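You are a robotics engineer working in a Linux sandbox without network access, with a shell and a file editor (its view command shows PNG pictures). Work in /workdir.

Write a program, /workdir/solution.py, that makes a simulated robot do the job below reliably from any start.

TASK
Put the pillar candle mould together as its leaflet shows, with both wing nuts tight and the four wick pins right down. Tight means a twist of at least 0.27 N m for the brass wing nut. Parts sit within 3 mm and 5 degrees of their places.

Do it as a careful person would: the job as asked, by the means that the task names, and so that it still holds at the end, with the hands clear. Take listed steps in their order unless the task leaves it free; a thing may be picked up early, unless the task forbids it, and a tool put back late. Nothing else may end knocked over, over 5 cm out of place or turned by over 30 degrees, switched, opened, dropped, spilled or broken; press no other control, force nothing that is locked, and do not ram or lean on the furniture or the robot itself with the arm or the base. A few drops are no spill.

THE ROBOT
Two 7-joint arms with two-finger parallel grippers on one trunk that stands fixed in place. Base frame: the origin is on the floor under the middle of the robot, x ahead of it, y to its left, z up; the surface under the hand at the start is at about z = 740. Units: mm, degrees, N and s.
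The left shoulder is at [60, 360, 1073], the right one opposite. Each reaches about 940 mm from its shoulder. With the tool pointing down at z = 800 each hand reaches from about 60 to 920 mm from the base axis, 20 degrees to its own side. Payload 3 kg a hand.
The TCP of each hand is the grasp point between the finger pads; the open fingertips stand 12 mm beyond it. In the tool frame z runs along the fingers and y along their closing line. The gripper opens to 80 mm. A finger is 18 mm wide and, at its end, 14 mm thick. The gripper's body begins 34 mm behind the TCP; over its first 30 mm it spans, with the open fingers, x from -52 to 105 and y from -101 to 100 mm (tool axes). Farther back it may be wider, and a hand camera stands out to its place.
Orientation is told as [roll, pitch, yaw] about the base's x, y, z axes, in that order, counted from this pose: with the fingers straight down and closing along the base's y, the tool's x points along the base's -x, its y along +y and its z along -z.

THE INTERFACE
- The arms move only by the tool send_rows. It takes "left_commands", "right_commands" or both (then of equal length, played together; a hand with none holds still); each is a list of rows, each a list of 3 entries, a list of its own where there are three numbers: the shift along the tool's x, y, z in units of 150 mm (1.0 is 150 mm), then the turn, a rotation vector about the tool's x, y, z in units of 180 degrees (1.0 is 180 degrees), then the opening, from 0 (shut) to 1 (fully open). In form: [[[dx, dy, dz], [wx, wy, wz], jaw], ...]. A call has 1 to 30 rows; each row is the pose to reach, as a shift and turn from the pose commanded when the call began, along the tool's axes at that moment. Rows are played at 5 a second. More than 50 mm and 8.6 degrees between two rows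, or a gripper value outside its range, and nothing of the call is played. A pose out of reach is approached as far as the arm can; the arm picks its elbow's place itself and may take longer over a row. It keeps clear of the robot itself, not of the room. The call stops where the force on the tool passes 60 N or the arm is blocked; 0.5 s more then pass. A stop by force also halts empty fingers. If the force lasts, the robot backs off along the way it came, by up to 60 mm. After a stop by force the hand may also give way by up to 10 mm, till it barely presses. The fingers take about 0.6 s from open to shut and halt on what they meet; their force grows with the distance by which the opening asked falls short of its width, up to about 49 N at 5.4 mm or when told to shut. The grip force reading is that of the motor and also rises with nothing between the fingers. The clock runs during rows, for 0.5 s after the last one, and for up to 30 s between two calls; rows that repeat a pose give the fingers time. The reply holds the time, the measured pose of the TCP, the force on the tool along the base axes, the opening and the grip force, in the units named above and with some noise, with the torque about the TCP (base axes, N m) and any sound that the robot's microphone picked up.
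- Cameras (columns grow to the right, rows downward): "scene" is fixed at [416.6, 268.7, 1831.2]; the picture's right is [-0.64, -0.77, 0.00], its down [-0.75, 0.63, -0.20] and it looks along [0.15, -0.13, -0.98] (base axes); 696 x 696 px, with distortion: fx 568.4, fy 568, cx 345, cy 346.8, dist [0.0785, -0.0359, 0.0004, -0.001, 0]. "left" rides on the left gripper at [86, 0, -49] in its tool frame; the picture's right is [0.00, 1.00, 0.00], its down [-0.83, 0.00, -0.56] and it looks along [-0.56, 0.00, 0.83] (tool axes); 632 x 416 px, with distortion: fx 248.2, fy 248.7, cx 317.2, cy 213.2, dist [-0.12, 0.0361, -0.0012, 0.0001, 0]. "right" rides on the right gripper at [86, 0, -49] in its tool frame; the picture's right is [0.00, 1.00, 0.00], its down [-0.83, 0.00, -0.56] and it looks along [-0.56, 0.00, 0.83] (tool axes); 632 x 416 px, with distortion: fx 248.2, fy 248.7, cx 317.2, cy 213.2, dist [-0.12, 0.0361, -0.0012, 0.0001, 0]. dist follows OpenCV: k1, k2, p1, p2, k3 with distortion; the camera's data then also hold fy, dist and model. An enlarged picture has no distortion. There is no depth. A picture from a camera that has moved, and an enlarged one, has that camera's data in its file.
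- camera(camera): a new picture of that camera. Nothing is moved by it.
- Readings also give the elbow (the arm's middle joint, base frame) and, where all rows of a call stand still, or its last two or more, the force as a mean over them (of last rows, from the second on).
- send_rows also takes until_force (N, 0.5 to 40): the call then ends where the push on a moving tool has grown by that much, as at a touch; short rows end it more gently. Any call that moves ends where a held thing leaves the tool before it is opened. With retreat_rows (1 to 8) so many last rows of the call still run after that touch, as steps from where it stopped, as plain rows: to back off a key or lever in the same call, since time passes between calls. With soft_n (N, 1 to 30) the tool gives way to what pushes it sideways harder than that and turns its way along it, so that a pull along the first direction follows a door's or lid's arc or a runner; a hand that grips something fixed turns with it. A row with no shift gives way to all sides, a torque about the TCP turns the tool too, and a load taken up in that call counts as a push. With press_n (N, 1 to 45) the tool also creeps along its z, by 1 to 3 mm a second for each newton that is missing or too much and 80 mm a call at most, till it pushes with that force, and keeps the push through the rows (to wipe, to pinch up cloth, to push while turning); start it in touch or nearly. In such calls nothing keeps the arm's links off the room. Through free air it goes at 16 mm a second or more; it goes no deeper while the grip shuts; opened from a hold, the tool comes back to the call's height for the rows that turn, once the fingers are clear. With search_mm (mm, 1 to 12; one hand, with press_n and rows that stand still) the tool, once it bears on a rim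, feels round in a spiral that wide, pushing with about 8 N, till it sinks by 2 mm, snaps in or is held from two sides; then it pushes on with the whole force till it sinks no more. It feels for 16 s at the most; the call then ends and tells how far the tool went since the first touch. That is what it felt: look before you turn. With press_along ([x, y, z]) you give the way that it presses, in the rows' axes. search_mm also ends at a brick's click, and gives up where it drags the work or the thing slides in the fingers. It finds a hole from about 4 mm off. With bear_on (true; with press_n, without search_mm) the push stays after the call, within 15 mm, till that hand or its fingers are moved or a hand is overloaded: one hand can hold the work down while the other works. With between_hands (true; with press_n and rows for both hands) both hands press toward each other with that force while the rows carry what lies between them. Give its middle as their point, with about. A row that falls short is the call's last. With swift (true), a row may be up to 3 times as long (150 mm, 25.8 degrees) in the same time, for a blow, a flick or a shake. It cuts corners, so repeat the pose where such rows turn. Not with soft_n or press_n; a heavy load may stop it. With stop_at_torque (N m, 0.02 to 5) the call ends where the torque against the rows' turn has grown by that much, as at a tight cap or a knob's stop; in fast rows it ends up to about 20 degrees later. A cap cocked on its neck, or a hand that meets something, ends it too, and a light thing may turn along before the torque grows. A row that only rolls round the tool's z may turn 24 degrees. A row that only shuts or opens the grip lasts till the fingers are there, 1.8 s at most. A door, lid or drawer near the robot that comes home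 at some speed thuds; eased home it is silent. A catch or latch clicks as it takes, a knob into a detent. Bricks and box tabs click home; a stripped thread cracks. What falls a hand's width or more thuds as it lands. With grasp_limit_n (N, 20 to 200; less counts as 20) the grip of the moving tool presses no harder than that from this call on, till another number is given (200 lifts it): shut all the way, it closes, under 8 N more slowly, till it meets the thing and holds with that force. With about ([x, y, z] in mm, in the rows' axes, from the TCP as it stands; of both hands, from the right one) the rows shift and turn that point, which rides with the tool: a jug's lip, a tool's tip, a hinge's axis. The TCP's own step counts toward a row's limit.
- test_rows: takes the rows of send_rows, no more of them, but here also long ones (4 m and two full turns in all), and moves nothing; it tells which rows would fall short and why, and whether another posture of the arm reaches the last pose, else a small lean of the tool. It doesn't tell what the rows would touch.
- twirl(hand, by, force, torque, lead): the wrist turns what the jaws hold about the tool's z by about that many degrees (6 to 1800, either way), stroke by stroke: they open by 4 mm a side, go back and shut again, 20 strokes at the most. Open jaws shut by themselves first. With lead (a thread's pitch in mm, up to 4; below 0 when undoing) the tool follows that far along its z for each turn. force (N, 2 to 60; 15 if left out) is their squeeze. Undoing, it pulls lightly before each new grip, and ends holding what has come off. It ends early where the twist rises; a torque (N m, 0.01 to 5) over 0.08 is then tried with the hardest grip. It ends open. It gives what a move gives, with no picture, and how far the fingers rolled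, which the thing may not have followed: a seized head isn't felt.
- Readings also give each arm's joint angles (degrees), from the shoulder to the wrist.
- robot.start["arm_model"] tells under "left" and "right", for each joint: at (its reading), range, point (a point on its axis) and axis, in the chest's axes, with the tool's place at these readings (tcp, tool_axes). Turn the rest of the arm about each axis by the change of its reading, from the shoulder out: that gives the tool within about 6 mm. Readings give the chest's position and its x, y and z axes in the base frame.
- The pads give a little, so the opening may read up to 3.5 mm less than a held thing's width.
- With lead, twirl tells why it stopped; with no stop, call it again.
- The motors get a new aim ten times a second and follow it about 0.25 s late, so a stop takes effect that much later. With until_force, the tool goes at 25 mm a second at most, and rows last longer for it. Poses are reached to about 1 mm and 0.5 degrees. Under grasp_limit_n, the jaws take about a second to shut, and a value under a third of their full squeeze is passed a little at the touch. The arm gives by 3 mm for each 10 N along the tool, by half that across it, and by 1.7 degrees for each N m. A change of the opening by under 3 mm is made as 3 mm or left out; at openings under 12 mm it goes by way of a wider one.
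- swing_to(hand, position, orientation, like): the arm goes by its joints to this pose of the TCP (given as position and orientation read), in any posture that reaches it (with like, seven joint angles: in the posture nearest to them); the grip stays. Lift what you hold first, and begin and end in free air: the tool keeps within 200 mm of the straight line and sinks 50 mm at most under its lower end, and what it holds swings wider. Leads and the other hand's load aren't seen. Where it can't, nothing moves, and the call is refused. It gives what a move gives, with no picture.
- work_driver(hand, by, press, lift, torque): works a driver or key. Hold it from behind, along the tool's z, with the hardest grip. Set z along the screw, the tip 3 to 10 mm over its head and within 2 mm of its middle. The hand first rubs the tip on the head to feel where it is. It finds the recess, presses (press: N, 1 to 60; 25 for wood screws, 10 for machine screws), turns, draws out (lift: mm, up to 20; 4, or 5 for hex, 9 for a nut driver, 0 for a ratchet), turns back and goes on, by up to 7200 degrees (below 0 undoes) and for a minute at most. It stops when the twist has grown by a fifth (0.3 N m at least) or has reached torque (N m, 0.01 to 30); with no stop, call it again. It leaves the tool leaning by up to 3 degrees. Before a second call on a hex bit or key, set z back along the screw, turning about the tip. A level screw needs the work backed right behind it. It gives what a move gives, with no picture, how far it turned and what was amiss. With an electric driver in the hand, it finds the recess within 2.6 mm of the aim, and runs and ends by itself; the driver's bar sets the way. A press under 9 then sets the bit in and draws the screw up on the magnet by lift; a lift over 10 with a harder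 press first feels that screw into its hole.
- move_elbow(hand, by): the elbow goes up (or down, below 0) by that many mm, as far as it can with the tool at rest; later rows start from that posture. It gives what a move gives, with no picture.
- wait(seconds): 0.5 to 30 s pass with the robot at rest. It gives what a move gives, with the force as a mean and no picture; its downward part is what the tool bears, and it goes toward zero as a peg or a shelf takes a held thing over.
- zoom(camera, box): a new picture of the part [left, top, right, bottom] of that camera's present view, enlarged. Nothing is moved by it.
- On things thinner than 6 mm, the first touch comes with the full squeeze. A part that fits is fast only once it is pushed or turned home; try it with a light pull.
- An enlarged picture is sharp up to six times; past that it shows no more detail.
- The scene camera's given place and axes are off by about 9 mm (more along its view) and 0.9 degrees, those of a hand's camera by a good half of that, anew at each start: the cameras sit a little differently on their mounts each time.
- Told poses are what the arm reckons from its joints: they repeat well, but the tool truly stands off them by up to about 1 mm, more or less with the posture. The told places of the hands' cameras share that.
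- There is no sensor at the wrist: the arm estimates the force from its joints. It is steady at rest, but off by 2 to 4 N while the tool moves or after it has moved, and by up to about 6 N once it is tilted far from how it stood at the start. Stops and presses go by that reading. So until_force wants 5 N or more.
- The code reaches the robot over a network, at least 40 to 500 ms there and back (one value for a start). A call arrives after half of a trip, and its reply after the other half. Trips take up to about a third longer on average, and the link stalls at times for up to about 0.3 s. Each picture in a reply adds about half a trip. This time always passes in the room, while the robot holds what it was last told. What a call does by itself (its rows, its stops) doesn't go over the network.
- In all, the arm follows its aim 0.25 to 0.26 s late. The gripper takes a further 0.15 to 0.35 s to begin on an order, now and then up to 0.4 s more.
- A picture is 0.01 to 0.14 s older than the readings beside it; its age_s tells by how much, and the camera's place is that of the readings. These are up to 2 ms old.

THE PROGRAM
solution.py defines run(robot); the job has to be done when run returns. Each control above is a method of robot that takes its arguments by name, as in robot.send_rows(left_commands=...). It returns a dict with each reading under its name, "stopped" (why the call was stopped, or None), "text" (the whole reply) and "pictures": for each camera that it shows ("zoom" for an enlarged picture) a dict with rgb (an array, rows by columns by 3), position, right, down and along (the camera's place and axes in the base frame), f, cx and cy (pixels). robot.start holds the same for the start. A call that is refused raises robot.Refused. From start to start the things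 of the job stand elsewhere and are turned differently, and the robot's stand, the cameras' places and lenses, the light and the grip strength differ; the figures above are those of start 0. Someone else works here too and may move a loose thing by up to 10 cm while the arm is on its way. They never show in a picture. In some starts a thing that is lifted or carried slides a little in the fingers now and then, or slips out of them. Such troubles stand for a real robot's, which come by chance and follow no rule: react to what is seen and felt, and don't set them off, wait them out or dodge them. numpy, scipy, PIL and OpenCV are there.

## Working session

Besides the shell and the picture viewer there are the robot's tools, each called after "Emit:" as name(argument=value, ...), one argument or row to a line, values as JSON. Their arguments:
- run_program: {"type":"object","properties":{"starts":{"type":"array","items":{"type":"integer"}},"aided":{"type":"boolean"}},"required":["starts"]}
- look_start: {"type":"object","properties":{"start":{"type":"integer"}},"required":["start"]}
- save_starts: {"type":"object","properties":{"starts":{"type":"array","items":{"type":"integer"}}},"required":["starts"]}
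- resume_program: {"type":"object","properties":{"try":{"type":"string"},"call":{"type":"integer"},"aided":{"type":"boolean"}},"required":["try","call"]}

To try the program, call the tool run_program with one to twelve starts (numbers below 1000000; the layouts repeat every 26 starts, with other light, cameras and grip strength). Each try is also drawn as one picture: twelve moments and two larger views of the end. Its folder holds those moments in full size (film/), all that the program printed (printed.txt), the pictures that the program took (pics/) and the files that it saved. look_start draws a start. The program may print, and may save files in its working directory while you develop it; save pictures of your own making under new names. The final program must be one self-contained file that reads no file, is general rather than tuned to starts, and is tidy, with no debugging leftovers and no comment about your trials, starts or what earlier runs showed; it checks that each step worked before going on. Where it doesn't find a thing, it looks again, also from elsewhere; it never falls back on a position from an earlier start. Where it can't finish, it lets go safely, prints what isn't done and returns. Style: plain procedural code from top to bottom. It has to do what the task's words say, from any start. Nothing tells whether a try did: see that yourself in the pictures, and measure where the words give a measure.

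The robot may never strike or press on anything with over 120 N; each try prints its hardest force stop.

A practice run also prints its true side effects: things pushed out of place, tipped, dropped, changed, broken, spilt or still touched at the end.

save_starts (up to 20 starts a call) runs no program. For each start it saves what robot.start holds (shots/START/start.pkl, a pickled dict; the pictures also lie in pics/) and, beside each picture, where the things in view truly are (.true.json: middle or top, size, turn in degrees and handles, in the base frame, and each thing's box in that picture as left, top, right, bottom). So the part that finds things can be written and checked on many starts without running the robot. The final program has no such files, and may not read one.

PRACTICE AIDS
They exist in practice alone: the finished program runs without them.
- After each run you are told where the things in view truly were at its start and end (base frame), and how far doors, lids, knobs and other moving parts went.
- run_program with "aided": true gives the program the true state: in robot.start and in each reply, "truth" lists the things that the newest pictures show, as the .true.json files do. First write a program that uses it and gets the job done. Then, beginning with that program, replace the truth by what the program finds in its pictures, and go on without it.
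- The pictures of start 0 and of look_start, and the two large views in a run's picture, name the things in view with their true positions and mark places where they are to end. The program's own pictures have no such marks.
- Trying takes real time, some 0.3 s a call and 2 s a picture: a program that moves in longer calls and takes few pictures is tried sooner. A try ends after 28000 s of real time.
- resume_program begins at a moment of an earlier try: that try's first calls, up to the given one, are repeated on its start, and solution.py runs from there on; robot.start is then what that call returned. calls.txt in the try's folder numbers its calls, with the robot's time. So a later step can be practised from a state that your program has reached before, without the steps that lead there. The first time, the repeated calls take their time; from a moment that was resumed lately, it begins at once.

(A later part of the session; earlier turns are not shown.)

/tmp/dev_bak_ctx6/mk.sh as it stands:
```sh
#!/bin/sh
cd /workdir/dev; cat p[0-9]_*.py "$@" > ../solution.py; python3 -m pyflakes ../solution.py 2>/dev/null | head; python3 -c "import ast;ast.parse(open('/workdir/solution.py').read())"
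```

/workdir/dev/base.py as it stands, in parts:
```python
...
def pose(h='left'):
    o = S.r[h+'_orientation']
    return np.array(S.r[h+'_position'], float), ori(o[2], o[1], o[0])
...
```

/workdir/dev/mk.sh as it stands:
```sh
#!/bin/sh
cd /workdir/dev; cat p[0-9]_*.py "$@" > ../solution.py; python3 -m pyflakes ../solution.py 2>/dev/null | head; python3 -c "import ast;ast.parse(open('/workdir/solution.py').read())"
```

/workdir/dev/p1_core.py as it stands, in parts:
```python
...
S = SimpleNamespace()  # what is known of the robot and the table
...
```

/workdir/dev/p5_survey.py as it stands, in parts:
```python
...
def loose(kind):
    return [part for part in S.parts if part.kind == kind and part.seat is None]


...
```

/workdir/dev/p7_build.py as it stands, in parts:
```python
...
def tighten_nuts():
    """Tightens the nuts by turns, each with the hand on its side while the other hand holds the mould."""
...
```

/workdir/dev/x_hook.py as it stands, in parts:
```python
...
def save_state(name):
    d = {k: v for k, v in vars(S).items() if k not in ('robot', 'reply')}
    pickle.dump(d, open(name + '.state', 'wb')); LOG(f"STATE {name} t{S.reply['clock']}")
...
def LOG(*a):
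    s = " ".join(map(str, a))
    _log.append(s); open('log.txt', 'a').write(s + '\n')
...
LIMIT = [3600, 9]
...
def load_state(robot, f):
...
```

```bash
cd /workdir/dev; cat p7_build.py p8_main.py
```

```text
# ---------------------------------------------------------------- putting parts in their places

def occupant(kind, seat):
    return next((part for part in S.parts if part.kind == kind and part.seat == seat), None)


def host_of(kind, seat):
    """The part that receives this one; None where the stand does."""
    return occupant(HOST.get(kind), 0 if HOST.get(kind) == "plate" else seat)


def home(kind, seat):
    """Where a part's foot belongs: centred on what receives it."""
    host, centre = host_of(kind, seat), carry(S.stand, (seat, 0, 0))
    if host and kind != "nut":
        centre = carry(host.pose, (seat * (kind == "guide"), 0, 0))
    return vec(*centre[:2], S.table + HOME[kind])


def sits_at(part, place, short):
    off = part.pose[0] - place
    return length(off - np.clip(off[2], 0, short) * UP) < 2.8 and lean(part.pose) < 4


def seen_in_place(part, views=None, short=0.0):
    """Whether a part is seen in its place in the mould, or at most that much short of it."""
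    place, nut = home(part.kind, part.seat), part.kind == "nut"
    guess = upright(place + np.clip(part.pose[0][2] - place[2], 0, short) * UP, heading((part.pose if nut else S.stand)[1][:, 0]))
    spread = (0.7, 0.7, 2, 0.3, 0.3, 10) if nut else (1.5, 1.5, 0.3 + short / 4, 0.7, 0.7, 1)
    for angle in range(0, 180 if nut else 1, 20):
        part.pose = chain(guess, upright((0, 0, 0), angle))
        views = views or [look(part.hand, extent(part), 15)]
        if sight(part, views, spread, 3 + short / 3, needed=0.6 if nut else 0.5):
            return sits_at(part, place, short)
    return False


def shift_mould(pose):
    for part in S.parts:
        if part.seat is not None:
            part.pose = chain(pose, chain(inverse(S.stand), part.pose))
    S.stand = pose


def look_at_mould():
    """Pictures of the mould from both its long sides. Notes where it stands now."""
    views, across = [], heading(S.stand[1][:, 0]) + vec(-90, 90)
    S.jaw["left"] = 80
    for yaw in sorted(across, key=lambda angle: abs(angle - S.att["left"][0])):
        travel("left", S.stand[0] + 190 * UP, (yaw, 0, 0))
        views.append(look("left", carry(S.stand, block((-150, 150), (-40, 40), (0, ROD_TOP))), 10))
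    for reach in (12, 0):
        pose, quality, _ = fit(views, SHAPES["stand"], S.stand, (4, 4, 0.05, 0.02, 0.02, 2), reach, rods(S.stand) + silhouettes())
        if quality < 0.45:
            raise Trouble("the stand is not where it was")
        shift_mould(pose)
    return views


def best_seating(part, seat):
    """The best way to hold a part in its place, or None if this grip does not allow any."""
    kind, hand, place = part.kind, part.hand, home(part.kind, seat)
    choices = {"plate": heading(S.stand[1][:, 0]) + vec(-90, 90), "nut": [bearing(hand, place) + 70]}
    ways = [carrying(part, place + {"plate": 5, "pin": 21}.get(kind, 1) * UP, yaw) for yaw in choices.get(kind, yaws(hand, place, 6))]
    if abs(ways[0][1][1]) > (57 if kind in ("plate", "pin") else 23) or hand == "right" and kind not in ("plate", "pin"):
        return None
    return cheapest([(hand, *way, 0) for way in ways], WIDTH[kind] + 11)


def in_the_way(part):
    """A loose part that can be taken and that keeps the hand from this one, or None."""
    for other in loose("plug") + loose("tube") + loose("guide"):
        if other is not part and length(other.pose[0] - part.pose[0]) < 220:
            pose, other.pose = other.pose, upright((0, 0, 0))
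            grip, other.pose = best_grip(part), pose
            if grip and best_grip(other):
                return other
    return None


def fetch(part, seat):
    """Takes a part up so that it can go into its place, by way of a better spot if need be. Returns the yaw for it."""
    for _ in range(8):
        moved = part if best_grip(part) else in_the_way(part) or part
        grip = best_grip(moved)
        if not grip:
            draw_in(moved)
        elif pick(moved, grip):
            seating = moved is part and best_seating(part, seat)
            if seating:
                return seating.attitude[0]
            set_down(moved)
    raise Trouble("no grip on the " + part.kind + " suits its place")


def stand_nuts_up():
    """Stands lying nuts up on free spots while the mould is still too low to be in the way."""
    for nut in loose("nut"):
        grip = lean(nut.pose) > 45 and best_grip(nut)
        if grip and grip.cost < 50 and pick(nut, grip):
            set_down(nut)


def start_thread(nut, place, yaw):
    """Gives a held nut its first turn on the rod and pulls lightly. Returns whether the thread has taken."""
    for angle in (60, 120, 180, 240):
        go("left", *carrying(nut, place - (0.5 + THREAD_PITCH * angle / 360) * UP, yaw - angle), rest=0)
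    pause()
    low = reading("left", "position")
    go("left", low + 2.5 * UP, rest=3)
    print("PULL", reading("left", "position") - low, reading("left", "contact_force"))
    rise = reading("left", "position")[2] - low[2]
    go("left", low)
    return rise < 1.3


def arm_error(part, seat, view):
    """How far off its known place the mould appears from the arm's present posture."""
    host = host_of(part.kind, seat)
    shape, pose = (visible_shape(host), host.pose) if host else (SHAPES["stand"], S.stand)
    blockers = [piece for piece in rods(S.stand) + silhouettes(host) if piece[:, 2].max() > pose[0][2] + 12]
    seen, quality, _ = fit([view], shape, pose, (0.3, 0.3, 0.01, 0.01, 0.01, 0.01), 0, blockers)
    print("ARM", seen[0] - pose[0], quality)
    return (seen[0] - pose[0]) * (quality > 0.6 and length(seen[0] - pose[0]) < 2)


def insert(part, seat, yaw):
    """Lowers a held part into its place, feeling for it, and lets go."""
    kind, hand, place = part.kind, part.hand, home(part.kind, seat)
    short = LATER.get(kind, 0)
    position, attitude = carrying(part, place, yaw)
    travel(hand, position + (ENTRY[kind] + 12) * UP, attitude)
    for offset in ((0, 0), (0, 0), (1, 0), (-1, 0), (0, 1), (0, -1), (2.4, 0), (-2.4, 0), (0, 2), (0, -2)):
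        view = check_load(part)
        if not view:
            raise Trouble("the " + kind + " is not made out in the fingers")
        if kind == "plate":
            yaw += wrap(heading(S.stand[1][:, 0]) - heading(frame(carrying(part, place, yaw)[1]) @ part.held[1][:, 0]), 180)
        target = place + arm_error(part, seat, view) + turn("z", yaw)[:, :2] @ offset
        position, attitude = carrying(part, target, yaw)
        go(hand, position + (ENTRY[kind] + 4) * UP, attitude)
        move(hand, position + (short - 5) * UP, step=5 if kind == "pin" else 2.5, until_force=14 if kind == "plate" else 8)
        rest = reading(hand, "position")[2] - position[2]
        print("REST", kind, rest - short, reading(hand, "contact_force"))
        if not gripped(part, hand):
            raise Trouble("the " + part.kind + " left the fingers")
        if rest < short + HIGHEST.get(kind, 3) and (kind != "nut" or start_thread(part, target + short * UP, yaw)):
            part.seat = seat
            return let_go(part)
        go(hand, position + (ENTRY[kind] + 8) * UP, step=10)
    raise Trouble("the " + kind + " does not go into its place")


def twist_borne(hand):
    """Lets go of a nut and returns the twist that it bore. Each move shifts the reading, so the arm stays still."""
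    readings = []
    for _ in range(3):
        pause()
        readings.append(reading(hand, "torque")[2])
    set_jaws(hand, NUT_OPENING + 8)
    pause()
    borne = min(readings) - reading(hand, "torque")[2]
    print("TWIST", borne, np.array(readings), tool_attitude(hand)[0])
    set_jaws(hand, NUT_OPENING)
    return borne


def twist_home(hand, end):
    """Pushes a nut slowly round by its wings, at most to that yaw. Returns whether it has come tight."""
    idle, loaded = reading(hand, "torque")[2], False
    for _ in range(50):
        if S.att[hand][0] < end + 1:
            break
        if not loaded:
            move(hand, None, (end, 0, 0), swing=2, rest=0, stop_at_torque=TIGHT / 2)
        move(hand, None, (S.att[hand][0] - 1.3, 0, 0), rest=0)
        twist = reading(hand, "torque")[2] - idle
        print("TW", np.array([twist]), tool_attitude(hand)[0].round(1), reading(hand, "opening"))
        if twist > TIGHT and twist_borne(hand) > TIGHT_ENOUGH:
            return True
        loaded = twist > TIGHT / 2
    return False


def screw_down(nut, hand, gap=None):
    """Turns a nut half a turn at a time, with the fingers beside its wings: to that gap over the plate, or else tight."""
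    place, heights = home("nut", nut.seat), np.zeros(0)
    end = bearing(hand, place) - (150 if hand == "left" else 75)
    nut.hand, S.jaw[hand] = hand, NUT_OPENING
    go_round(hand, vec(*place[:2], nut.pose[0][2] + 40), (end, 0, 0))
    for _ in range(20 if gap else 7):
        if not seen_in_place(nut, None, LATER["nut"]):
            raise Trouble("the nut is not seen on its rod")
        heights, wings = np.r_[heights[-3:], nut.pose[0][2] - place[2]], heading(nut.pose[1][:, 0])
        to_go = (heights.mean() - gap) / THREAD_PITCH * 360 if gap else np.inf
        print("NUT", nut.pose[0] - place, wings, heights.mean())
        if to_go < 60:
            return
        touch, foot = end + 40 + (wings - WING_PLAY - end - 40) % 180, place + heights.mean() * UP
        go(hand, None, (touch + 24, 0, 0), swing=23)
        raise_elbow(hand)
        go(hand, foot + 17 * UP, step=5, until_force=10)
        if gap:
            move(hand, None, (max(end, touch - to_go), 0, 0), swing=23, stop_at_torque=0.45)
        tight = not gap and twist_home(hand, end)
        yaw = S.att[hand][0]
        if move(hand, None, (yaw + 8, 0, 0), rest=0):  # the arm may take this for losing a load, and stop once
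            go(hand, None, (yaw + 8, 0, 0), rest=0)
        heights -= THREAD_PITCH * (touch - yaw) / 360
        nut.pose = upright(place + heights.mean() * UP, yaw + WING_PLAY)
        go(hand, foot + 40 * UP)
        if tight:
            return
    raise Trouble("the nut does not go down")


def stand_by(hand, along):
    """Takes a hand over its own half of the plate, so far from the middle, with its camera away from the other hand."""
    S.jaw[hand] = 30
    yaw = heading(S.stand[1][:, 0]) + 180 * (hand == "right")
    go_round(hand, carry(S.stand, (-along * SIDE[hand], 0, HOME["nut"] + 45)), (yaw, 0, 0))


def hold_plate(hand):
    """Leans the finger tips on the plate with about 15 N, so that the mould cannot turn."""
    stand_by(hand, SEATS[-1])
    top = vec(*S.at[hand][:2], S.table + HOME["nut"] + TIP)
    if not move(hand, top - 10 * UP, step=3, until_force=10) or S.at[hand][2] > top[2] + 8:
        raise Trouble("the plate is not felt in its place")
    go(hand, top - 5 * UP, step=2)


def tighten_nuts():
    """Tightens the nuts by turns, each with the hand on its side while the other hand holds the mould."""
    for hand in SIDE:
        stand_by(hand, RODS[-1])
    for hand in ("right", "left") * 2:
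        hold_plate(OTHER[hand])
        screw_down(occupant("nut", -RODS[-1] * SIDE[hand]), hand)
        stand_by(hand, RODS[-1])
        stand_by(OTHER[hand], RODS[-1])
    S.tight = True
    look_at_mould()


def press_down(part):
    """Presses a tube or a pin home with the finger tips, and feels how high it stands."""
    opening, height = (0, PIN_LENGTH) if part.kind == "pin" else (28, TUBE_HEIGHT)
    top = home(part.kind, part.seat) + (height + TIP) * UP
    way = cheapest([(hand, top, (yaw, 0, 0), 9 * (hand != part.hand)) for hand in SIDE for yaw in yaws(hand, top)], opening, part)
    if not way:
        raise Trouble("there is no room to press the " + part.kind + " down")
    part.hand, S.jaw[way.hand] = way.hand, opening
    travel(way.hand, top + 45 * UP, way.attitude)
    set_jaws(way.hand, opening)
    go(way.hand, top + (LATER.get(part.kind, 0) + 12) * UP)
    for force in (10, 25, 40):
        touched = move(way.hand, top - (5 + force / 2.5) * UP, step=2.5, until_force=force)
        rest = reading(way.hand, "position")[2] - top[2]
        print("PRESS", rest, reading(way.hand, "contact_force"), S.reply.get("sound"))
        go(way.hand, top + (max(rest, 0) + 3) * UP)
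        if rest < 0.8:
            break
    S.jaw[way.hand] = opening + 35
    go(way.hand, top + 45 * UP)
    if not touched or abs(rest) > 2.5:
        raise Trouble("the " + part.kind + " does not go right down")


def fit_part(kind, seat):
    """Fills one place of the mould and checks it."""
    part = occupant(kind, seat)
    views = look_at_mould() if part and kind not in LATER else None
    if not part:
        part = min(loose(kind), key=lambda candidate: getattr(best_grip(candidate), "cost", np.inf))
        insert(part, seat, fetch(part, seat))
    if kind == "nut":  # a nut that bears on the plate alone would lever it off the other rod
        park("right")
        screw_down(part, "left", 1.4)
        S.tight = False
    if kind in ("tube", "pin"):
        press_down(part)
    if not seen_in_place(part, views):
        raise Trouble("the " + kind + " is not seen in its place")
    part.done = part.sure = True


# ---------------------------------------------------------------- after a setback

def clear_hand(hand):
    """Puts down what a hand holds, opens it and lifts it."""
    pause()
    resync(hand)
    part = load_of(hand)
    if part:
        part.pose = chain(tool_pose(hand), part.held)
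        if gripped(part, hand):
            try:
                return set_down(part)
            except Trouble as trouble:
                print("While putting down:", trouble)
                if gripped(part, hand):
                    move(hand, vec(*S.at[hand][:2], S.table + 8), until_force=8)
        part.held = None
    set_jaws(hand, min(reading(hand, "opening") + 8, 80))
    go(hand, vec(*S.at[hand][:2], max(S.at[hand][2], S.table + 170)), step=20)


def audit():
    """Checks the stand and the uppermost parts of the mould. Those that are not in place count as loose again."""
    try:
        views = look_at_mould()
    except Trouble:
        travel("left", *LOOKOUTS[0])
        kind, top = ("plate", HOME["nut"]) if occupant("plate", 0) else ("stand", STAND_TOP)
        place, axes = find_bar(look_round(), kind, top)[1]
        shift_mould((vec(*place[:2], S.table), axes))
        views = look_at_mould()
    for part in [part for part in S.parts if part.seat is not None]:
        hosts = [host_of(other.kind, other.seat) for other in S.parts if other.seat is not None]
        if any(host is part for host in hosts) or part.kind == "tube" and occupant("plate", 0):
            continue
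        part.sure = seen_in_place(part, views, 0 if part.done else LATER.get(part.kind, 0))
        if not part.sure:
            print("A", part.kind, "is not in its place.")
            part.seat, part.done = None, False


def strays(part, views):
    """The places that look like a lost part and where no other is known to be, the likeliest first."""
    if part.kind == "plate":
        part.pose = find_bar(views, "plate", PLATE_ON_REST)[1]
        return [part.pose[0], vec(*part.pose[0][:2], S.table)]
    around, found = obstacles(part), []
    for floor in (0, 20, HOME["nut"]):
        for score, xy in spot(views, part.kind, floor) + spot(views, part.kind, floor, fallen=True):
            place = vec(*xy, S.table + floor)
            borne = floor == 0 or gaps(place[None] - 12 * UP, around).min() < 5
            if borne and gaps(place[None] + 14 * UP, around).min() > 0 and not taken(part, place):
                found.append((score - length(place - part.pose[0]) / 2000, place))
    places = []
    for _, place in sorted(found, key=lambda entry: -entry[0]):
        if all(length((place - other)[:2]) > 15 for other in places):
            places.append(place)
    return places[:4]


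def search(part):
    """Looks for a part where it was last, then all over the table from several places."""
    in_holder = part.kind == "pin" and part.hand is None
    if not in_holder:
        place = vec(*middle_of(part)[:2], max(extent(part)[:, 2].min(), S.table))
        while place[2] > S.table and gaps(place[None], obstacles(part)).min() > 2:
            place[2] -= 1
        if examine(part, place):
            return
    for shift in SHIFTS:
        S.jaw["left"] = 80
        travel("left", *LOOKOUTS[0])
        views = look_round(shift)
        if part.kind == "pin":
            S.holder = find_holder(views)[1]
            for score, xy in pins_in_holder(views):
                if score > 0.4 and not taken(part, xy):
                    part.pose, part.hand = upright([*xy, S.table + PIN_IN_HOLDER]), None
                    return
        if any(examine(part, place) for place in strays(part, views)):
            return
    raise Trouble("a " + part.kind + " is nowhere to be seen")


def locate(part):
    """Finds a part whose pose is in doubt, and notes if it has come to lie in a place of the mould."""
    search(part)
    part.sure = True
    for kind, seat in open_places():
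        if kind == part.kind == open_places()[0][0] and not occupant(kind, seat) and sits_at(part, home(kind, seat), LATER.get(kind, 0)):
            part.seat = seat


def open_places():
    return [(kind, seat) for kind, seats in PLACES.items() for seat in seats if not getattr(occupant(kind, seat), "done", False)]


def assemble():
    """Fills the places in the leaflet's order, and looks everything over after a setback and at the end."""
    doubt, mishaps = False, 0
    while S.setbacks < 8 and mishaps < 25:
        try:
            if doubt or not open_places():
                for hand in SIDE:
                    clear_hand(hand)
                audit()
                if not open_places():
                    return
            for part in S.parts:
                if not part.sure:
                    locate(part)
            kind, seat = open_places()[0]
            if kind == "tube":
                stand_nuts_up()
            if kind == "guide" and not S.tight:
                tighten_nuts()
            fit_part(kind, seat)
            doubt, S.setbacks = False, 0
        except (Trouble, S.robot.Refused) as trouble:
            print("Setback:", trouble)
            doubt, mishaps, S.setbacks = True, mishaps + 1, S.setbacks + 1


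def run(robot):
    begin(robot)
    try:
        survey()
        assemble()
        for hand in SIDE:
            clear_hand(hand)
            park(hand)
    except (Trouble, robot.Refused) as trouble:
        print("Stopped:", trouble)
    missing = [kind for kind, _ in open_places()] + ["tightening the nuts"] * (not S.tight)
    print("Not done: " + ", ".join(missing) if missing else "The mould is put together.")
```

```bash
cd /workdir/dev; cat x_hook.py x_run.py; cat sm.sh lg.sh lr.sh ll.sh sub.py fv.py; cat off.py
```

```text
import pickle, time
np.set_printoptions(suppress=True, linewidth=200, precision=2)
_n = [0]
def dump(view, name=None):
    d = dict(vars(view)); d.pop('soft'); d.pop('tone', None)
    pickle.dump(d, open((name or 'v%03d' % view.n) + '.pkl', 'wb'))
_look = look
def look(*a, **k):
    v = _look(*a, **k); v.n = _n[0]; _n[0] += 1; dump(v); return v
def info(hand='left'):
    return f"p{reading(hand,'position')} a{tool_attitude(hand)} F{reading(hand,'contact_force')} Tz{reading(hand,'torque')[2]} o{reading(hand,'opening')} g{reading(hand,'gripper_force')} q{reading(hand,'joint angles').astype(int)} E{((reading(hand, "elbow") - SHOULDER[hand]) @ turn("z", bearing(hand, S.at[hand]))[:, 1]):.0f} t{S.reply['clock']} T{time.time()-_t0:.0f} c{time.process_time():.0f}"
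_t0 = time.time()
def save_state(name):
    d = {k: v for k, v in vars(S).items() if k not in ('robot', 'reply')}
    pickle.dump(d, open(name + '.state', 'wb')); LOG(f"STATE {name} t{S.reply['clock']}")
_fit = fit
_names = {id(v): k for k, v in SHAPES.items()}
def fit(views, shape, guess, spread, reach=0.0, blockers=(), axes=np.eye(3)):
    pose, q, m = _fit(views, shape, guess, spread, reach, blockers, axes)
    if S.parts and not _quiet:
        d = (pose[0] - guess[0]) @ axes; r = Rotation.from_matrix(pose[1] @ guess[1].T).as_rotvec(degrees=True) @ axes
        LOG(f"  fit {_names.get(id(shape))} v{views[0].n} q{q:.2f} n{sum(len(x[1]) for x in m)} d{d} r{r}")
        for v in views:
            pickle.dump((_names.get(id(shape)), guess, spread, reach, list(blockers), axes, pose, q, shape), open(f'f{v.n:03d}_{_names.get(id(shape))}_{len(_log)}.pkl', 'wb'))
    return pose, q, m
_log = []
_vs = visible_shape
def visible_shape(part):
    s = _vs(part); _names[id(s)] = part.kind; return s
def LOG(*a):
    s = " ".join(map(str, a))
    _log.append(s); open('log.txt', 'a').write(s + '\n')
_send = send
LIMIT = [3600, 9]
def send(hand, rows, **o):
    if time.time() - _t0 > LIMIT[0] or sum(l.startswith('Setback') for l in _log) > LIMIT[1]: raise SystemError('dev cutoff')
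    r = _send(hand, rows, **o)
    LOG(f"    {hand[0]} {len(rows)}r e{reading(hand,'position')-S.at[hand]} {info(hand)} {o or ''} {(r or '')[:75]} {extra()}")
    return r
def extra():
    return {k: v for k, v in S.reply.items() if not k.startswith(('left_', 'right_', 'chest')) and k not in ('stopped', 'text', 'clock', 'pictures')} or ''.join(re.findall(r'.{0,40}(?:sound|hear|thud|click|crack|micro).{0,60}', S.reply['text']))
import re
_pause = pause
def pause(seconds=0.5):
    _pause(seconds)
    if extra(): LOG('    l pause', extra())
def wrap_log(name):
    f = globals()[name]
    def g(*a, **k):
        LOG(f"{name} " + ' '.join(f"{x.kind}@{x.pose[0]}" if hasattr(x, 'kind') else str(x)[:40] for x in a)); t = time.time()
        r = f(*a, **k)
        return r
    globals()[name] = g
print = LOG
def load_state(robot, f):
    begin(robot) if 'pictures' in robot.start and 'left' in robot.start['pictures'] and 'right' in robot.start['pictures'] else None
    for k, v in pickle.load(open('/workdir/runs/' + f + '.state', 'rb')).items(): setattr(S, k, v)
    S.robot, S.reply = robot, robot.start
    if 'left_position' not in S.reply: pause()
    for h in SIDE:
        resync(h)
        if not load_of(h): S.jaw[h] = float(reading(h, 'opening'))
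    if not hasattr(S, 'dice'):
        S.setbacks, S.dice = 0, np.random.default_rng(0)
        for p in S.parts:
            p.done, p.sure, p.depth_error = p.placed, True, 0
            x = carry(inverse(S.stand), p.pose[0])
            p.seat = min(PLACES[p.kind], key=lambda s: abs(s - x[0])) if p.placed or p.pose[0][2] > S.table + 90 else None
_quiet = []
_rec = recognise
def recognise(kind, views, place, blockers):
    _quiet.append(1); q, pose = _rec(kind, views, place, blockers); _quiet.pop()
    for v in views:
        pickle.dump((kind, pose, None, 0, list(blockers), None, pose, q, SHAPES[kind]), open(f'f{v.n:03d}_{kind}_{len(_log)}.pkl', 'wb'))
    LOG(f"  recognise {kind} v{[v.n for v in views]} at {place}")
    return q, pose
for _f in 'pick draw_in set_down insert screw_down press_down look_at_mould examine search audit clear_hand calibrate_right'.split(): wrap_log(_f)
_fp = fit_part
def fit_part(kind, seat):
    if seat == PLACES[kind][0]: save_state(kind)
    LOG(f"=== {kind} {seat} t{S.reply['clock']} T{time.time()-_t0:.0f}")
    _fp(kind, seat)
_run = run
def run(robot):
    try:
        _run(robot)
    except SystemError as e:
        LOG("Stopped:", e)
    finally:
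        save_state('end')


_tn = tighten_nuts
def tighten_nuts():
    save_state('snug')
    _tn()
wrap_log('unwind_shoulder')
LIMIT[:] = 5400, 9
def start_no(robot):
    for s in range(16):
        if length(vec(*pickle.load(open(f'/workdir/shots/{s}/start.pkl', 'rb'))['left_position']) - robot.start['left_position']) < 1: return s
_full = run
def drop(part, rng):
    hand = part.hand; goal = home(part.kind, 0.0 if part.kind == 'plate' else PLACES[part.kind][0])
    go(hand, S.at[hand] + (rng.uniform(70, 135)) * UP, step=25)
    d = (goal - S.at[hand]) * (1, 1, 0); d = d / length(d); axes = frame(S.att[hand])
    w = vec(0, rng.uniform(-6, 6) * (abs(S.att[hand][1]) < 15) - 6 * np.sign(S.att[hand][1]) * (abs(S.att[hand][1]) >= 15), 0) * (part.kind != 'plate')
    v = rng.choice([5, 25]); S.jaw[hand] = WIDTH[part.kind] + 13
    send(hand, [row(k * v * d @ axes, k * w, S.jaw[hand]) for k in range(1, 6)])
    resync(hand)
def drop_test(robot, kinds):
    LIMIT[:] = 1150, 30
    begin(robot); survey(); rng = np.random.default_rng(start_no(robot) + SEED)
    for p in S.parts:
        if not p.sure: locate(p)
    for kind in kinds:
        part = loose(kind)[rng.integers(len(loose(kind)))]; seat = PLACES[kind][0]
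        for n in range(3):
            LOG(f"=== {kind} {n} t{S.reply['clock']} T{time.time()-_t0:.0f}")
            for S.setbacks in range(4):
                try:
                    if n or S.setbacks:
                        for h in SIDE: clear_hand(h)
                    for p in S.parts:
                        if not p.sure: locate(p)
                    fetch(part, seat)
                    LOG("RECOVERED" if n else "first", kind)
                    S.setbacks = 0
                    drop(part, rng) if n < 2 else set_down(part)
                    break
                except (Trouble, robot.Refused) as t:
                    LOG("Setback:", t)
            else:
                LOG("GAVEUP", kind); S.parts[:] = [p for p in S.parts if p.sure or p.held is not None]
                for h in SIDE: clear_hand(h)
                break
def run(robot):
    s = start_no(robot)
    if s not in DROPS: return _full(robot)
    try: drop_test(robot, DROPS[s].split())
    except SystemError as e: LOG("Stopped:", e)
    finally: save_state('end')
SEED = 0
DROPS = {3: 'plug tube guide pin nut', 5: 'pin guide nut tube plug', 10: 'tube pin plug plate guide', 11: 'guide nut pin plug tube', 13: 'nut plug tube guide pin', 14: 'plate pin guide tube nut'}
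#!/bin/sh
for d in /workdir/runs/$1_*; do r=$(basename $d); echo "== $r"; ./lg.sh $r "Setback|Stopped|Not done|put together|STATE (plate|snug|guide|pin|end)|TWIST|While|draw_in|unwind|not in its" 100 | sed 's/the arm stopped on its way: //; s/STATE //' | uniq -c | sed 's/^ *1 //' | head -${2:-30} | tr '\n' ';'; echo; done
#!/bin/sh
# lg.sh run [pattern] : condensed log
grep -v '^    [lr] ' /workdir/runs/$1/log.txt | grep -E "${2:-.}" | sed 's/  */ /g; s/\[ /[/g; s/ \]/]/g; s/\([0-9]\.[0-9][0-9]\)[0-9]*/\1/g' | cut -c1-${3:-150}
#!/bin/sh
# like ll.sh but shorter lines
./ll.sh "$1" "$2" $3 $4 ${5:-1} 400 | sed -E 's/ e\[[^]]*\]//; s/ q\[[^]]*\] E-?[0-9]+//; s/ T[0-9]+ / /; s/; the commanded pose.*//; s/; the comm.*//; s/until_force/uf/; s/stop_at_torque/sat/' | cut -c1-${6:-170}
#!/bin/sh
# ll.sh run pattern before after [nth] : raw log around a match
n=$(grep -n -E "$2" /workdir/runs/$1/log.txt | sed -n "${5:-1}p" | cut -d: -f1)
sed -n "$((n-$3)),$((n+$4))p" /workdir/runs/$1/log.txt | sed 's/  */ /g; s/\[ /[/g; s/ \]/]/g; s/\([0-9]\.[0-9][0-9]\)[0-9]*/\1/g; s/stopped in row/STOP/; s/ (left hand)//; s/ c[0-9]* / /' | cut -c1-${6:-200}
def sub(f, a, b):
    f='/workdir/dev/'+f; s=open(f).read(); assert s.count(a)==1, (f,a,s.count(a)); open(f,'w').write(s.replace(a,b))
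def setdef(f, name, text):
    import re
    f='/workdir/dev/'+f; s=open(f).read(); a=s.index('\ndef '+name+'(')+1
    m=re.search(r'\n\n\n', s[a:]); b=a+m.start() if m else len(s.rstrip('\n'))
    open(f,'w').write(s[:a]+text.strip('\n')+s[b:] if text else s[:a]+s[b+3:])
# fv.py run scale cols fitfile-prefixes... : overlays of logged fits
exec(open('/workdir/dev/off.py').read())
import sys
d=sorted(glob.glob(f'/workdir/runs/{sys.argv[1]}*/'),key=len)[0]; ims=[]
for a in sys.argv[4:]:
    v=loadv(d+f'v{int(a):03d}.pkl'); im=v.rgb.copy(); im[v.hidden]=im[v.hidden]*0.75
    for f in sorted(glob.glob(d+f'f{int(a):03d}_*')):
        name,guess,spread,reach,bl,axes,pose,q,*sh=pickle.load(open(f,'rb'))
        shape=sh[0] if sh else SHAPES[name or 'plug']
        overlay(v,shape,pose,bl,im,(255,0,255) if q>0.6 else (255,255,0))
    if len(sys.argv[2].split('c'))>1: im=im[88:328,166:466]
    ims.append(im)
show(ims,int(sys.argv[3]),float(sys.argv[2].rstrip('c')))
import pickle, glob, json, numpy as np, cv2
from types import SimpleNamespace
np.set_printoptions(suppress=True, linewidth=200, precision=2)
for f in sorted(glob.glob('/workdir/dev/p[0-9]_*.py')): exec(open(f).read())
def loadv(f):
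    v = SimpleNamespace(**pickle.load(open(f,'rb')))
    v.soft = cv2.GaussianBlur(np.float32(v.rgb), (0, 0), 0.8)
    return v
def show(ims, cols=2, scale=1.0, out='/workdir/dev/m.png'):
    ims=[np.dstack([m]*3) if m.ndim==2 else m for m in ims]
    ims=[cv2.resize(np.uint8(np.clip(np.nan_to_num(m),0,255)),None,fx=scale,fy=scale,interpolation=cv2.INTER_AREA if scale<1 else cv2.INTER_CUBIC) for m in ims]
    w=max(m.shape[1] for m in ims); h=max(m.shape[0] for m in ims)
    W=np.zeros((h*((len(ims)+cols-1)//cols),w*cols,3),np.uint8)
    for i,m in enumerate(ims): W[i//cols*h:i//cols*h+m.shape[0], i%cols*w:i%cols*w+m.shape[1]]=m
    cv2.imwrite(out,W[...,::-1])
def truth(s):
    T={}
    for t in json.load(open(f'/workdir/shots/{s%26}/pics/000_scene.true.json'))['things']:
        T.setdefault(t['name'].split()[-1],[]).append(t)
    return T

def overlay(view, shape, pose, blockers=(), im=None, col=(255,0,255)):
    if im is None: im=view.rgb.copy()
    pts,n,_=outline(view,shape,pose,blockers)
    if len(pts):
        for u,v in project(view,carry(pose,pts)): cv2.circle(im,(int(u*16),int(v*16)),10,col,-1,cv2.LINE_AA,4)
    return im
def setup(s):
    S.table=740.; S.wood={}; S.mount_error={'left':np.zeros(6)}
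    V=[loadv(f'/workdir/runs/008_start{s}/{n}.pkl') for n in ['o0','o1','o2','o3','o4','c0','c1','c2']]
    learn_wood(V[0]); sc,st=find_bar(V[:5],'stand'); M=[]; Q=[]
    for v in V:
        p,q,m=fit([v],SHAPES['stand'],st,(10,10,10,.7,.7,3),25,rods(st)); Q.append(round(q,2))
        if q>0.5: M+=m
    st=solve_mount('left',M,st,vec(30,30,30,5)); S.table=st[0][2]; S.stand=st
    for v in V: v.eye=nudged(v.told,S.mount_error['left'])
    return V,sc,Q
def oldview(f):
    pic,r=pickle.load(open(f,'rb')); told=camera_pose(pic); m=np.load('/workdir/dev/cal0.npy')[:6]
    o=r['left_orientation']; tool=(np.array(r['left_position']), turn('xyz',o)@frame((0,0,0)))
    v=SimpleNamespace(hand='left',lens=pic,rgb=pic['rgb'],told=told,eye=nudged(told,m),tool=tool)
    v.soft=cv2.GaussianBlur(np.float32(v.rgb),(0,0),0.8); v.hidden=cover(v,[carry(tool,p) for p in fingers(r['left_opening'])],4)
    return v
def tri(views,pix):
    return least_squares(lambda P: np.concatenate([project(v,P)[0]-p for v,p in zip(views,pix)]), [600,0,760.])
def shapefit(views, make, g0, poses, spread, iters=3, blockers=(), steps=(0.5,0.15)):
    g=np.array(g0,float)
    for it in range(iters):
        poses=[fit(views,make(g),p,spread,0,blockers)[0] for p in poses]
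        blur=[cv2.GaussianBlur(v.soft,(0,0),1.8 if it<1 else 0.6) for v in views]
        def cost(g):
            c=0
            for p in poses:
                for v,b in zip(views,blur):
                    pts,n,sh=outline(v,make(g),p,blockers)
                    if len(pts)>5: c+=np.sqrt(contrast(b,project(v,carry(p,pts)),n,sh)).mean()
            return c
        best=cost(g)
        for st in steps:
            for i in range(len(g)):
                for sg in (1,-1):
                    while True:
                        h=g.copy(); h[i]+=sg*st; c=cost(h)
                        if c<=best: break
                        g,best=h,c
    return g,poses
def load_run(run, state='survey'):
    d=sorted(glob.glob(f'/workdir/runs/{run}*/'),key=len)[0]
    for k,v in pickle.load(open(d+state+'.state','rb')).items(): setattr(S,k,v)
    def V(a,b=None):
        out=[loadv(d+f'v{i:03d}.pkl') for i in range(a,(b or a)+1)]
        for v in out: v.eye=nudged(v.told,S.mount_error[v.hand])
        return out
    return V
RUNS={s:f'037_start{s}' for s in (3,5,6,7,8,9,12,14,15,26)}; RUNS.update({s:f'036_start{s}' for s in (1,2,4,10)})
def survey_of(s):
    if s in RUNS: return load_run(RUNS[s],'plug' if RUNS[s][:3]=='036' else 'end')(0,4)
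    load_run('037_start3','end'); S.parts=[]; S.table=truth(s)['plug'][0]['foot_top_z'][0]
    V=[loadv(f'/workdir/runs/037_start{s}/v{i:03d}.pkl') for i in range(17)]
    learn_wood(V[0]); S.bench,S.bench_width=find_bench(V[:5]); S.stand=find_bar(V[:5],'stand',16)[1]
    S.stand=solve_mount('left',stand_edges(V,(10,10,10,.7,.7,3),25),S.stand,vec(30,30,0.01,5))
    for v in V: v.eye=nudged(v.told,S.mount_error['left'])
    S.bench,S.bench_width=find_bench(V[:5])
    return V[:5]
```

```bash
cd /workdir/dev; cat x_p.py | tail -12; cat > x_t.py <<'EOF'
LIMIT[:] = 1200, 3
def run(robot):
    load_state(robot, '042_start7/snug')
    try:
        for n in loose('x') + [p for p in S.parts if p.kind == 'nut']: LOG('nut', n.pose[0], n.seat)
        tighten_nuts()
    except (SystemError, Trouble) as e: LOG("Stopped:", e)
    finally: save_state('end')
EOF
./mk.sh x_hook.py x_t.py
```

```text
    go('left', S.at['left'] + 30 * UP)
def run(robot):
    load_state(robot, '042_start7/snug')
    A = occupant('nut', RODS[0]); B = occupant('nut', RODS[1])
    engage(A, 130)
    engage(B)
    go('left', None, (-50, 0, 0), swing=3)
    curve('B in', -3.5, 36, lambda t: t > 0.6)
    off(); up()
    engage(A)
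    curve('A in', -3.5, 42, lambda t: t > 0.7 or S.att['left'][0] < -190)
    save_state('end')
```

Emit:
resume_program(
  try="042_start7",
  call=499,
)

```text
start 7: the program ran to its end; ended at 878 s after 81 calls; force stops 0; side effects: none; picture: runs/047_start7/film.png
truly, at the start (base frame, mm): mould stand middle [649.0, 128.0, 802.0], turned -93.0 degrees; red tip plug middle [767.0, 327.0, 756.0], turned -128.0 degrees; mould tube middle [915.0, 372.0, 780.0], turned -44.0 degrees; blue pin guide middle [544.0, -55.0, 752.0], turned 178.0 degrees; wick pin middle [665.0, -153.0, 809.0], turned -127.0 degrees; red tip plug middle [519.0, 121.0, 756.0], turned -80.0 degrees; mould tube middle [659.0, 455.0, 780.0], turned 138.0 degrees; blue pin guide middle [592.0, -165.0, 752.0], turned -16.0 degrees; wick pin middle [698.0, -178.0, 809.0], turned -127.0 degrees; red tip plug middle [575.0, 304.0, 756.0], turned 176.0 degrees; mould tube middle [482.0, 403.0, 780.0], turned -89.0 degrees; blue pin guide middle [422.0, -39.0, 752.0], turned -160.0 degrees; wick pin middle [735.0, -203.0, 809.0], turned -127.0 degrees; red tip plug middle [553.0, 475.0, 756.0], turned 2.0 degrees; mould tube middle [822.0, 410.0, 780.0], turned 108.0 degrees; blue pin guide middle [497.0, -137.0, 752.0], turned -143.0 degrees
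truly, at the end (base frame, mm): mould stand middle [648.0, 129.0, 802.0], turned -93.0 degrees; red tip plug middle [652.0, 209.0, 768.0], turned 161.0 degrees; mould tube middle [643.0, 47.0, 805.0], turned -67.0 degrees; blue pin guide middle [544.0, -55.0, 752.0], turned 178.0 degrees; wick pin middle [665.0, -153.0, 809.0], turned -127.0 degrees; red tip plug middle [649.0, 155.0, 768.0], turned -78.0 degrees; mould tube middle [647.0, 100.0, 805.0], turned 140.0 degrees; blue pin guide middle [592.0, -165.0, 752.0], turned -16.0 degrees; wick pin middle [698.0, -178.0, 809.0], turned -127.0 degrees; red tip plug middle [647.0, 101.0, 768.0], turned 179.0 degrees; mould tube middle [651.0, 209.0, 805.0], turned -125.0 degrees; blue pin guide middle [422.0, -39.0, 752.0], turned -160.0 degrees; wick pin middle [735.0, -203.0, 809.0], turned -127.0 degrees; red tip plug middle [644.0, 48.0, 768.0], turned 58.0 degrees; mould tube middle [649.0, 154.0, 805.0], turned 110.0 degrees; blue pin guide middle [497.0, -137.0, 752.0], turned -143.0 degrees
```

```bash
cd /workdir/dev; ./lg.sh 047_start7 . 120 | grep -v '^ fit' | head -70; tail -5 /workdir/runs/047_start7/log.txt | cut -c1-330
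```

```text
nut [641.23 1.15 849.15] 128.0
nut [655.17 256.55 848.73] -128.0
screw_down nut@[641.23 1.15 849.15] right
NUT [0.4 0.08 1.67] -134.66 1.66
TW [0.07] -44.4 26.5
NUT [0.38 -0.46 1.58] 1.65 1.55
TW [-0.22] 86.5 26.0
TW [0.99] 80.5 23.9
TWIST -0.00 [-0.11 -0.1 -0.1] 80.5
TW [-0.06] 79.5 26.5
TW [1.18] 80.1 23.9
TWIST 1.68 [1.54 1.74 1.69] 77.1
screw_down nut@[655.17 256.55 848.73] left
NUT [-0.52 -0.2 0.51] -110.61 0.51
TW [0.24] 2.7 26.5
TW [0.] -1.0 26.0
TW [0.05] -10.4 26.0
TW [0.11] -23.1 26.0
TW [-0.06] -36.3 26.5
TW [0.05] -47.5 25.5
TW [0.16] -58.9 26.5
TW [-0.06] -69.2 26.5
Stopped: dev cutoff
STATE end t878.1
    l 1r e[-0.2  0.  -0.2] p[654.9 256.2 867.1] a[-69.2   0.1   0.1] F[ 0.1 -0.2 -2.2] Tz-0.2 o26.5 g0.0 q[-21  30  31 114 -23  41 -43] E75 t876.7 T1199 c2   {"left joints allow a turn about the tool's z of": [180.0, -210.0]}
TW [-0.06] -69.2 26.5
    l 20r e[-0.22  0.1  -0.02] p[654.8 256.3 867.2] a[-73.3   0.1   0.2] F[-1.3 -0.9  0.3] Tz1.03 o25.0 g37.5 q[-21  30  32 114 -24  42 -47] E77 t878.1 T1211 c2 {'stop_at_torque': 0.3} stopped in row 5 (left hand): the torque grew by the amount asked; the comm {"left joints allow a turn about the tool's z of": [180.0, -210.0], '
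Stopped: dev cutoff
STATE end t878.1
```

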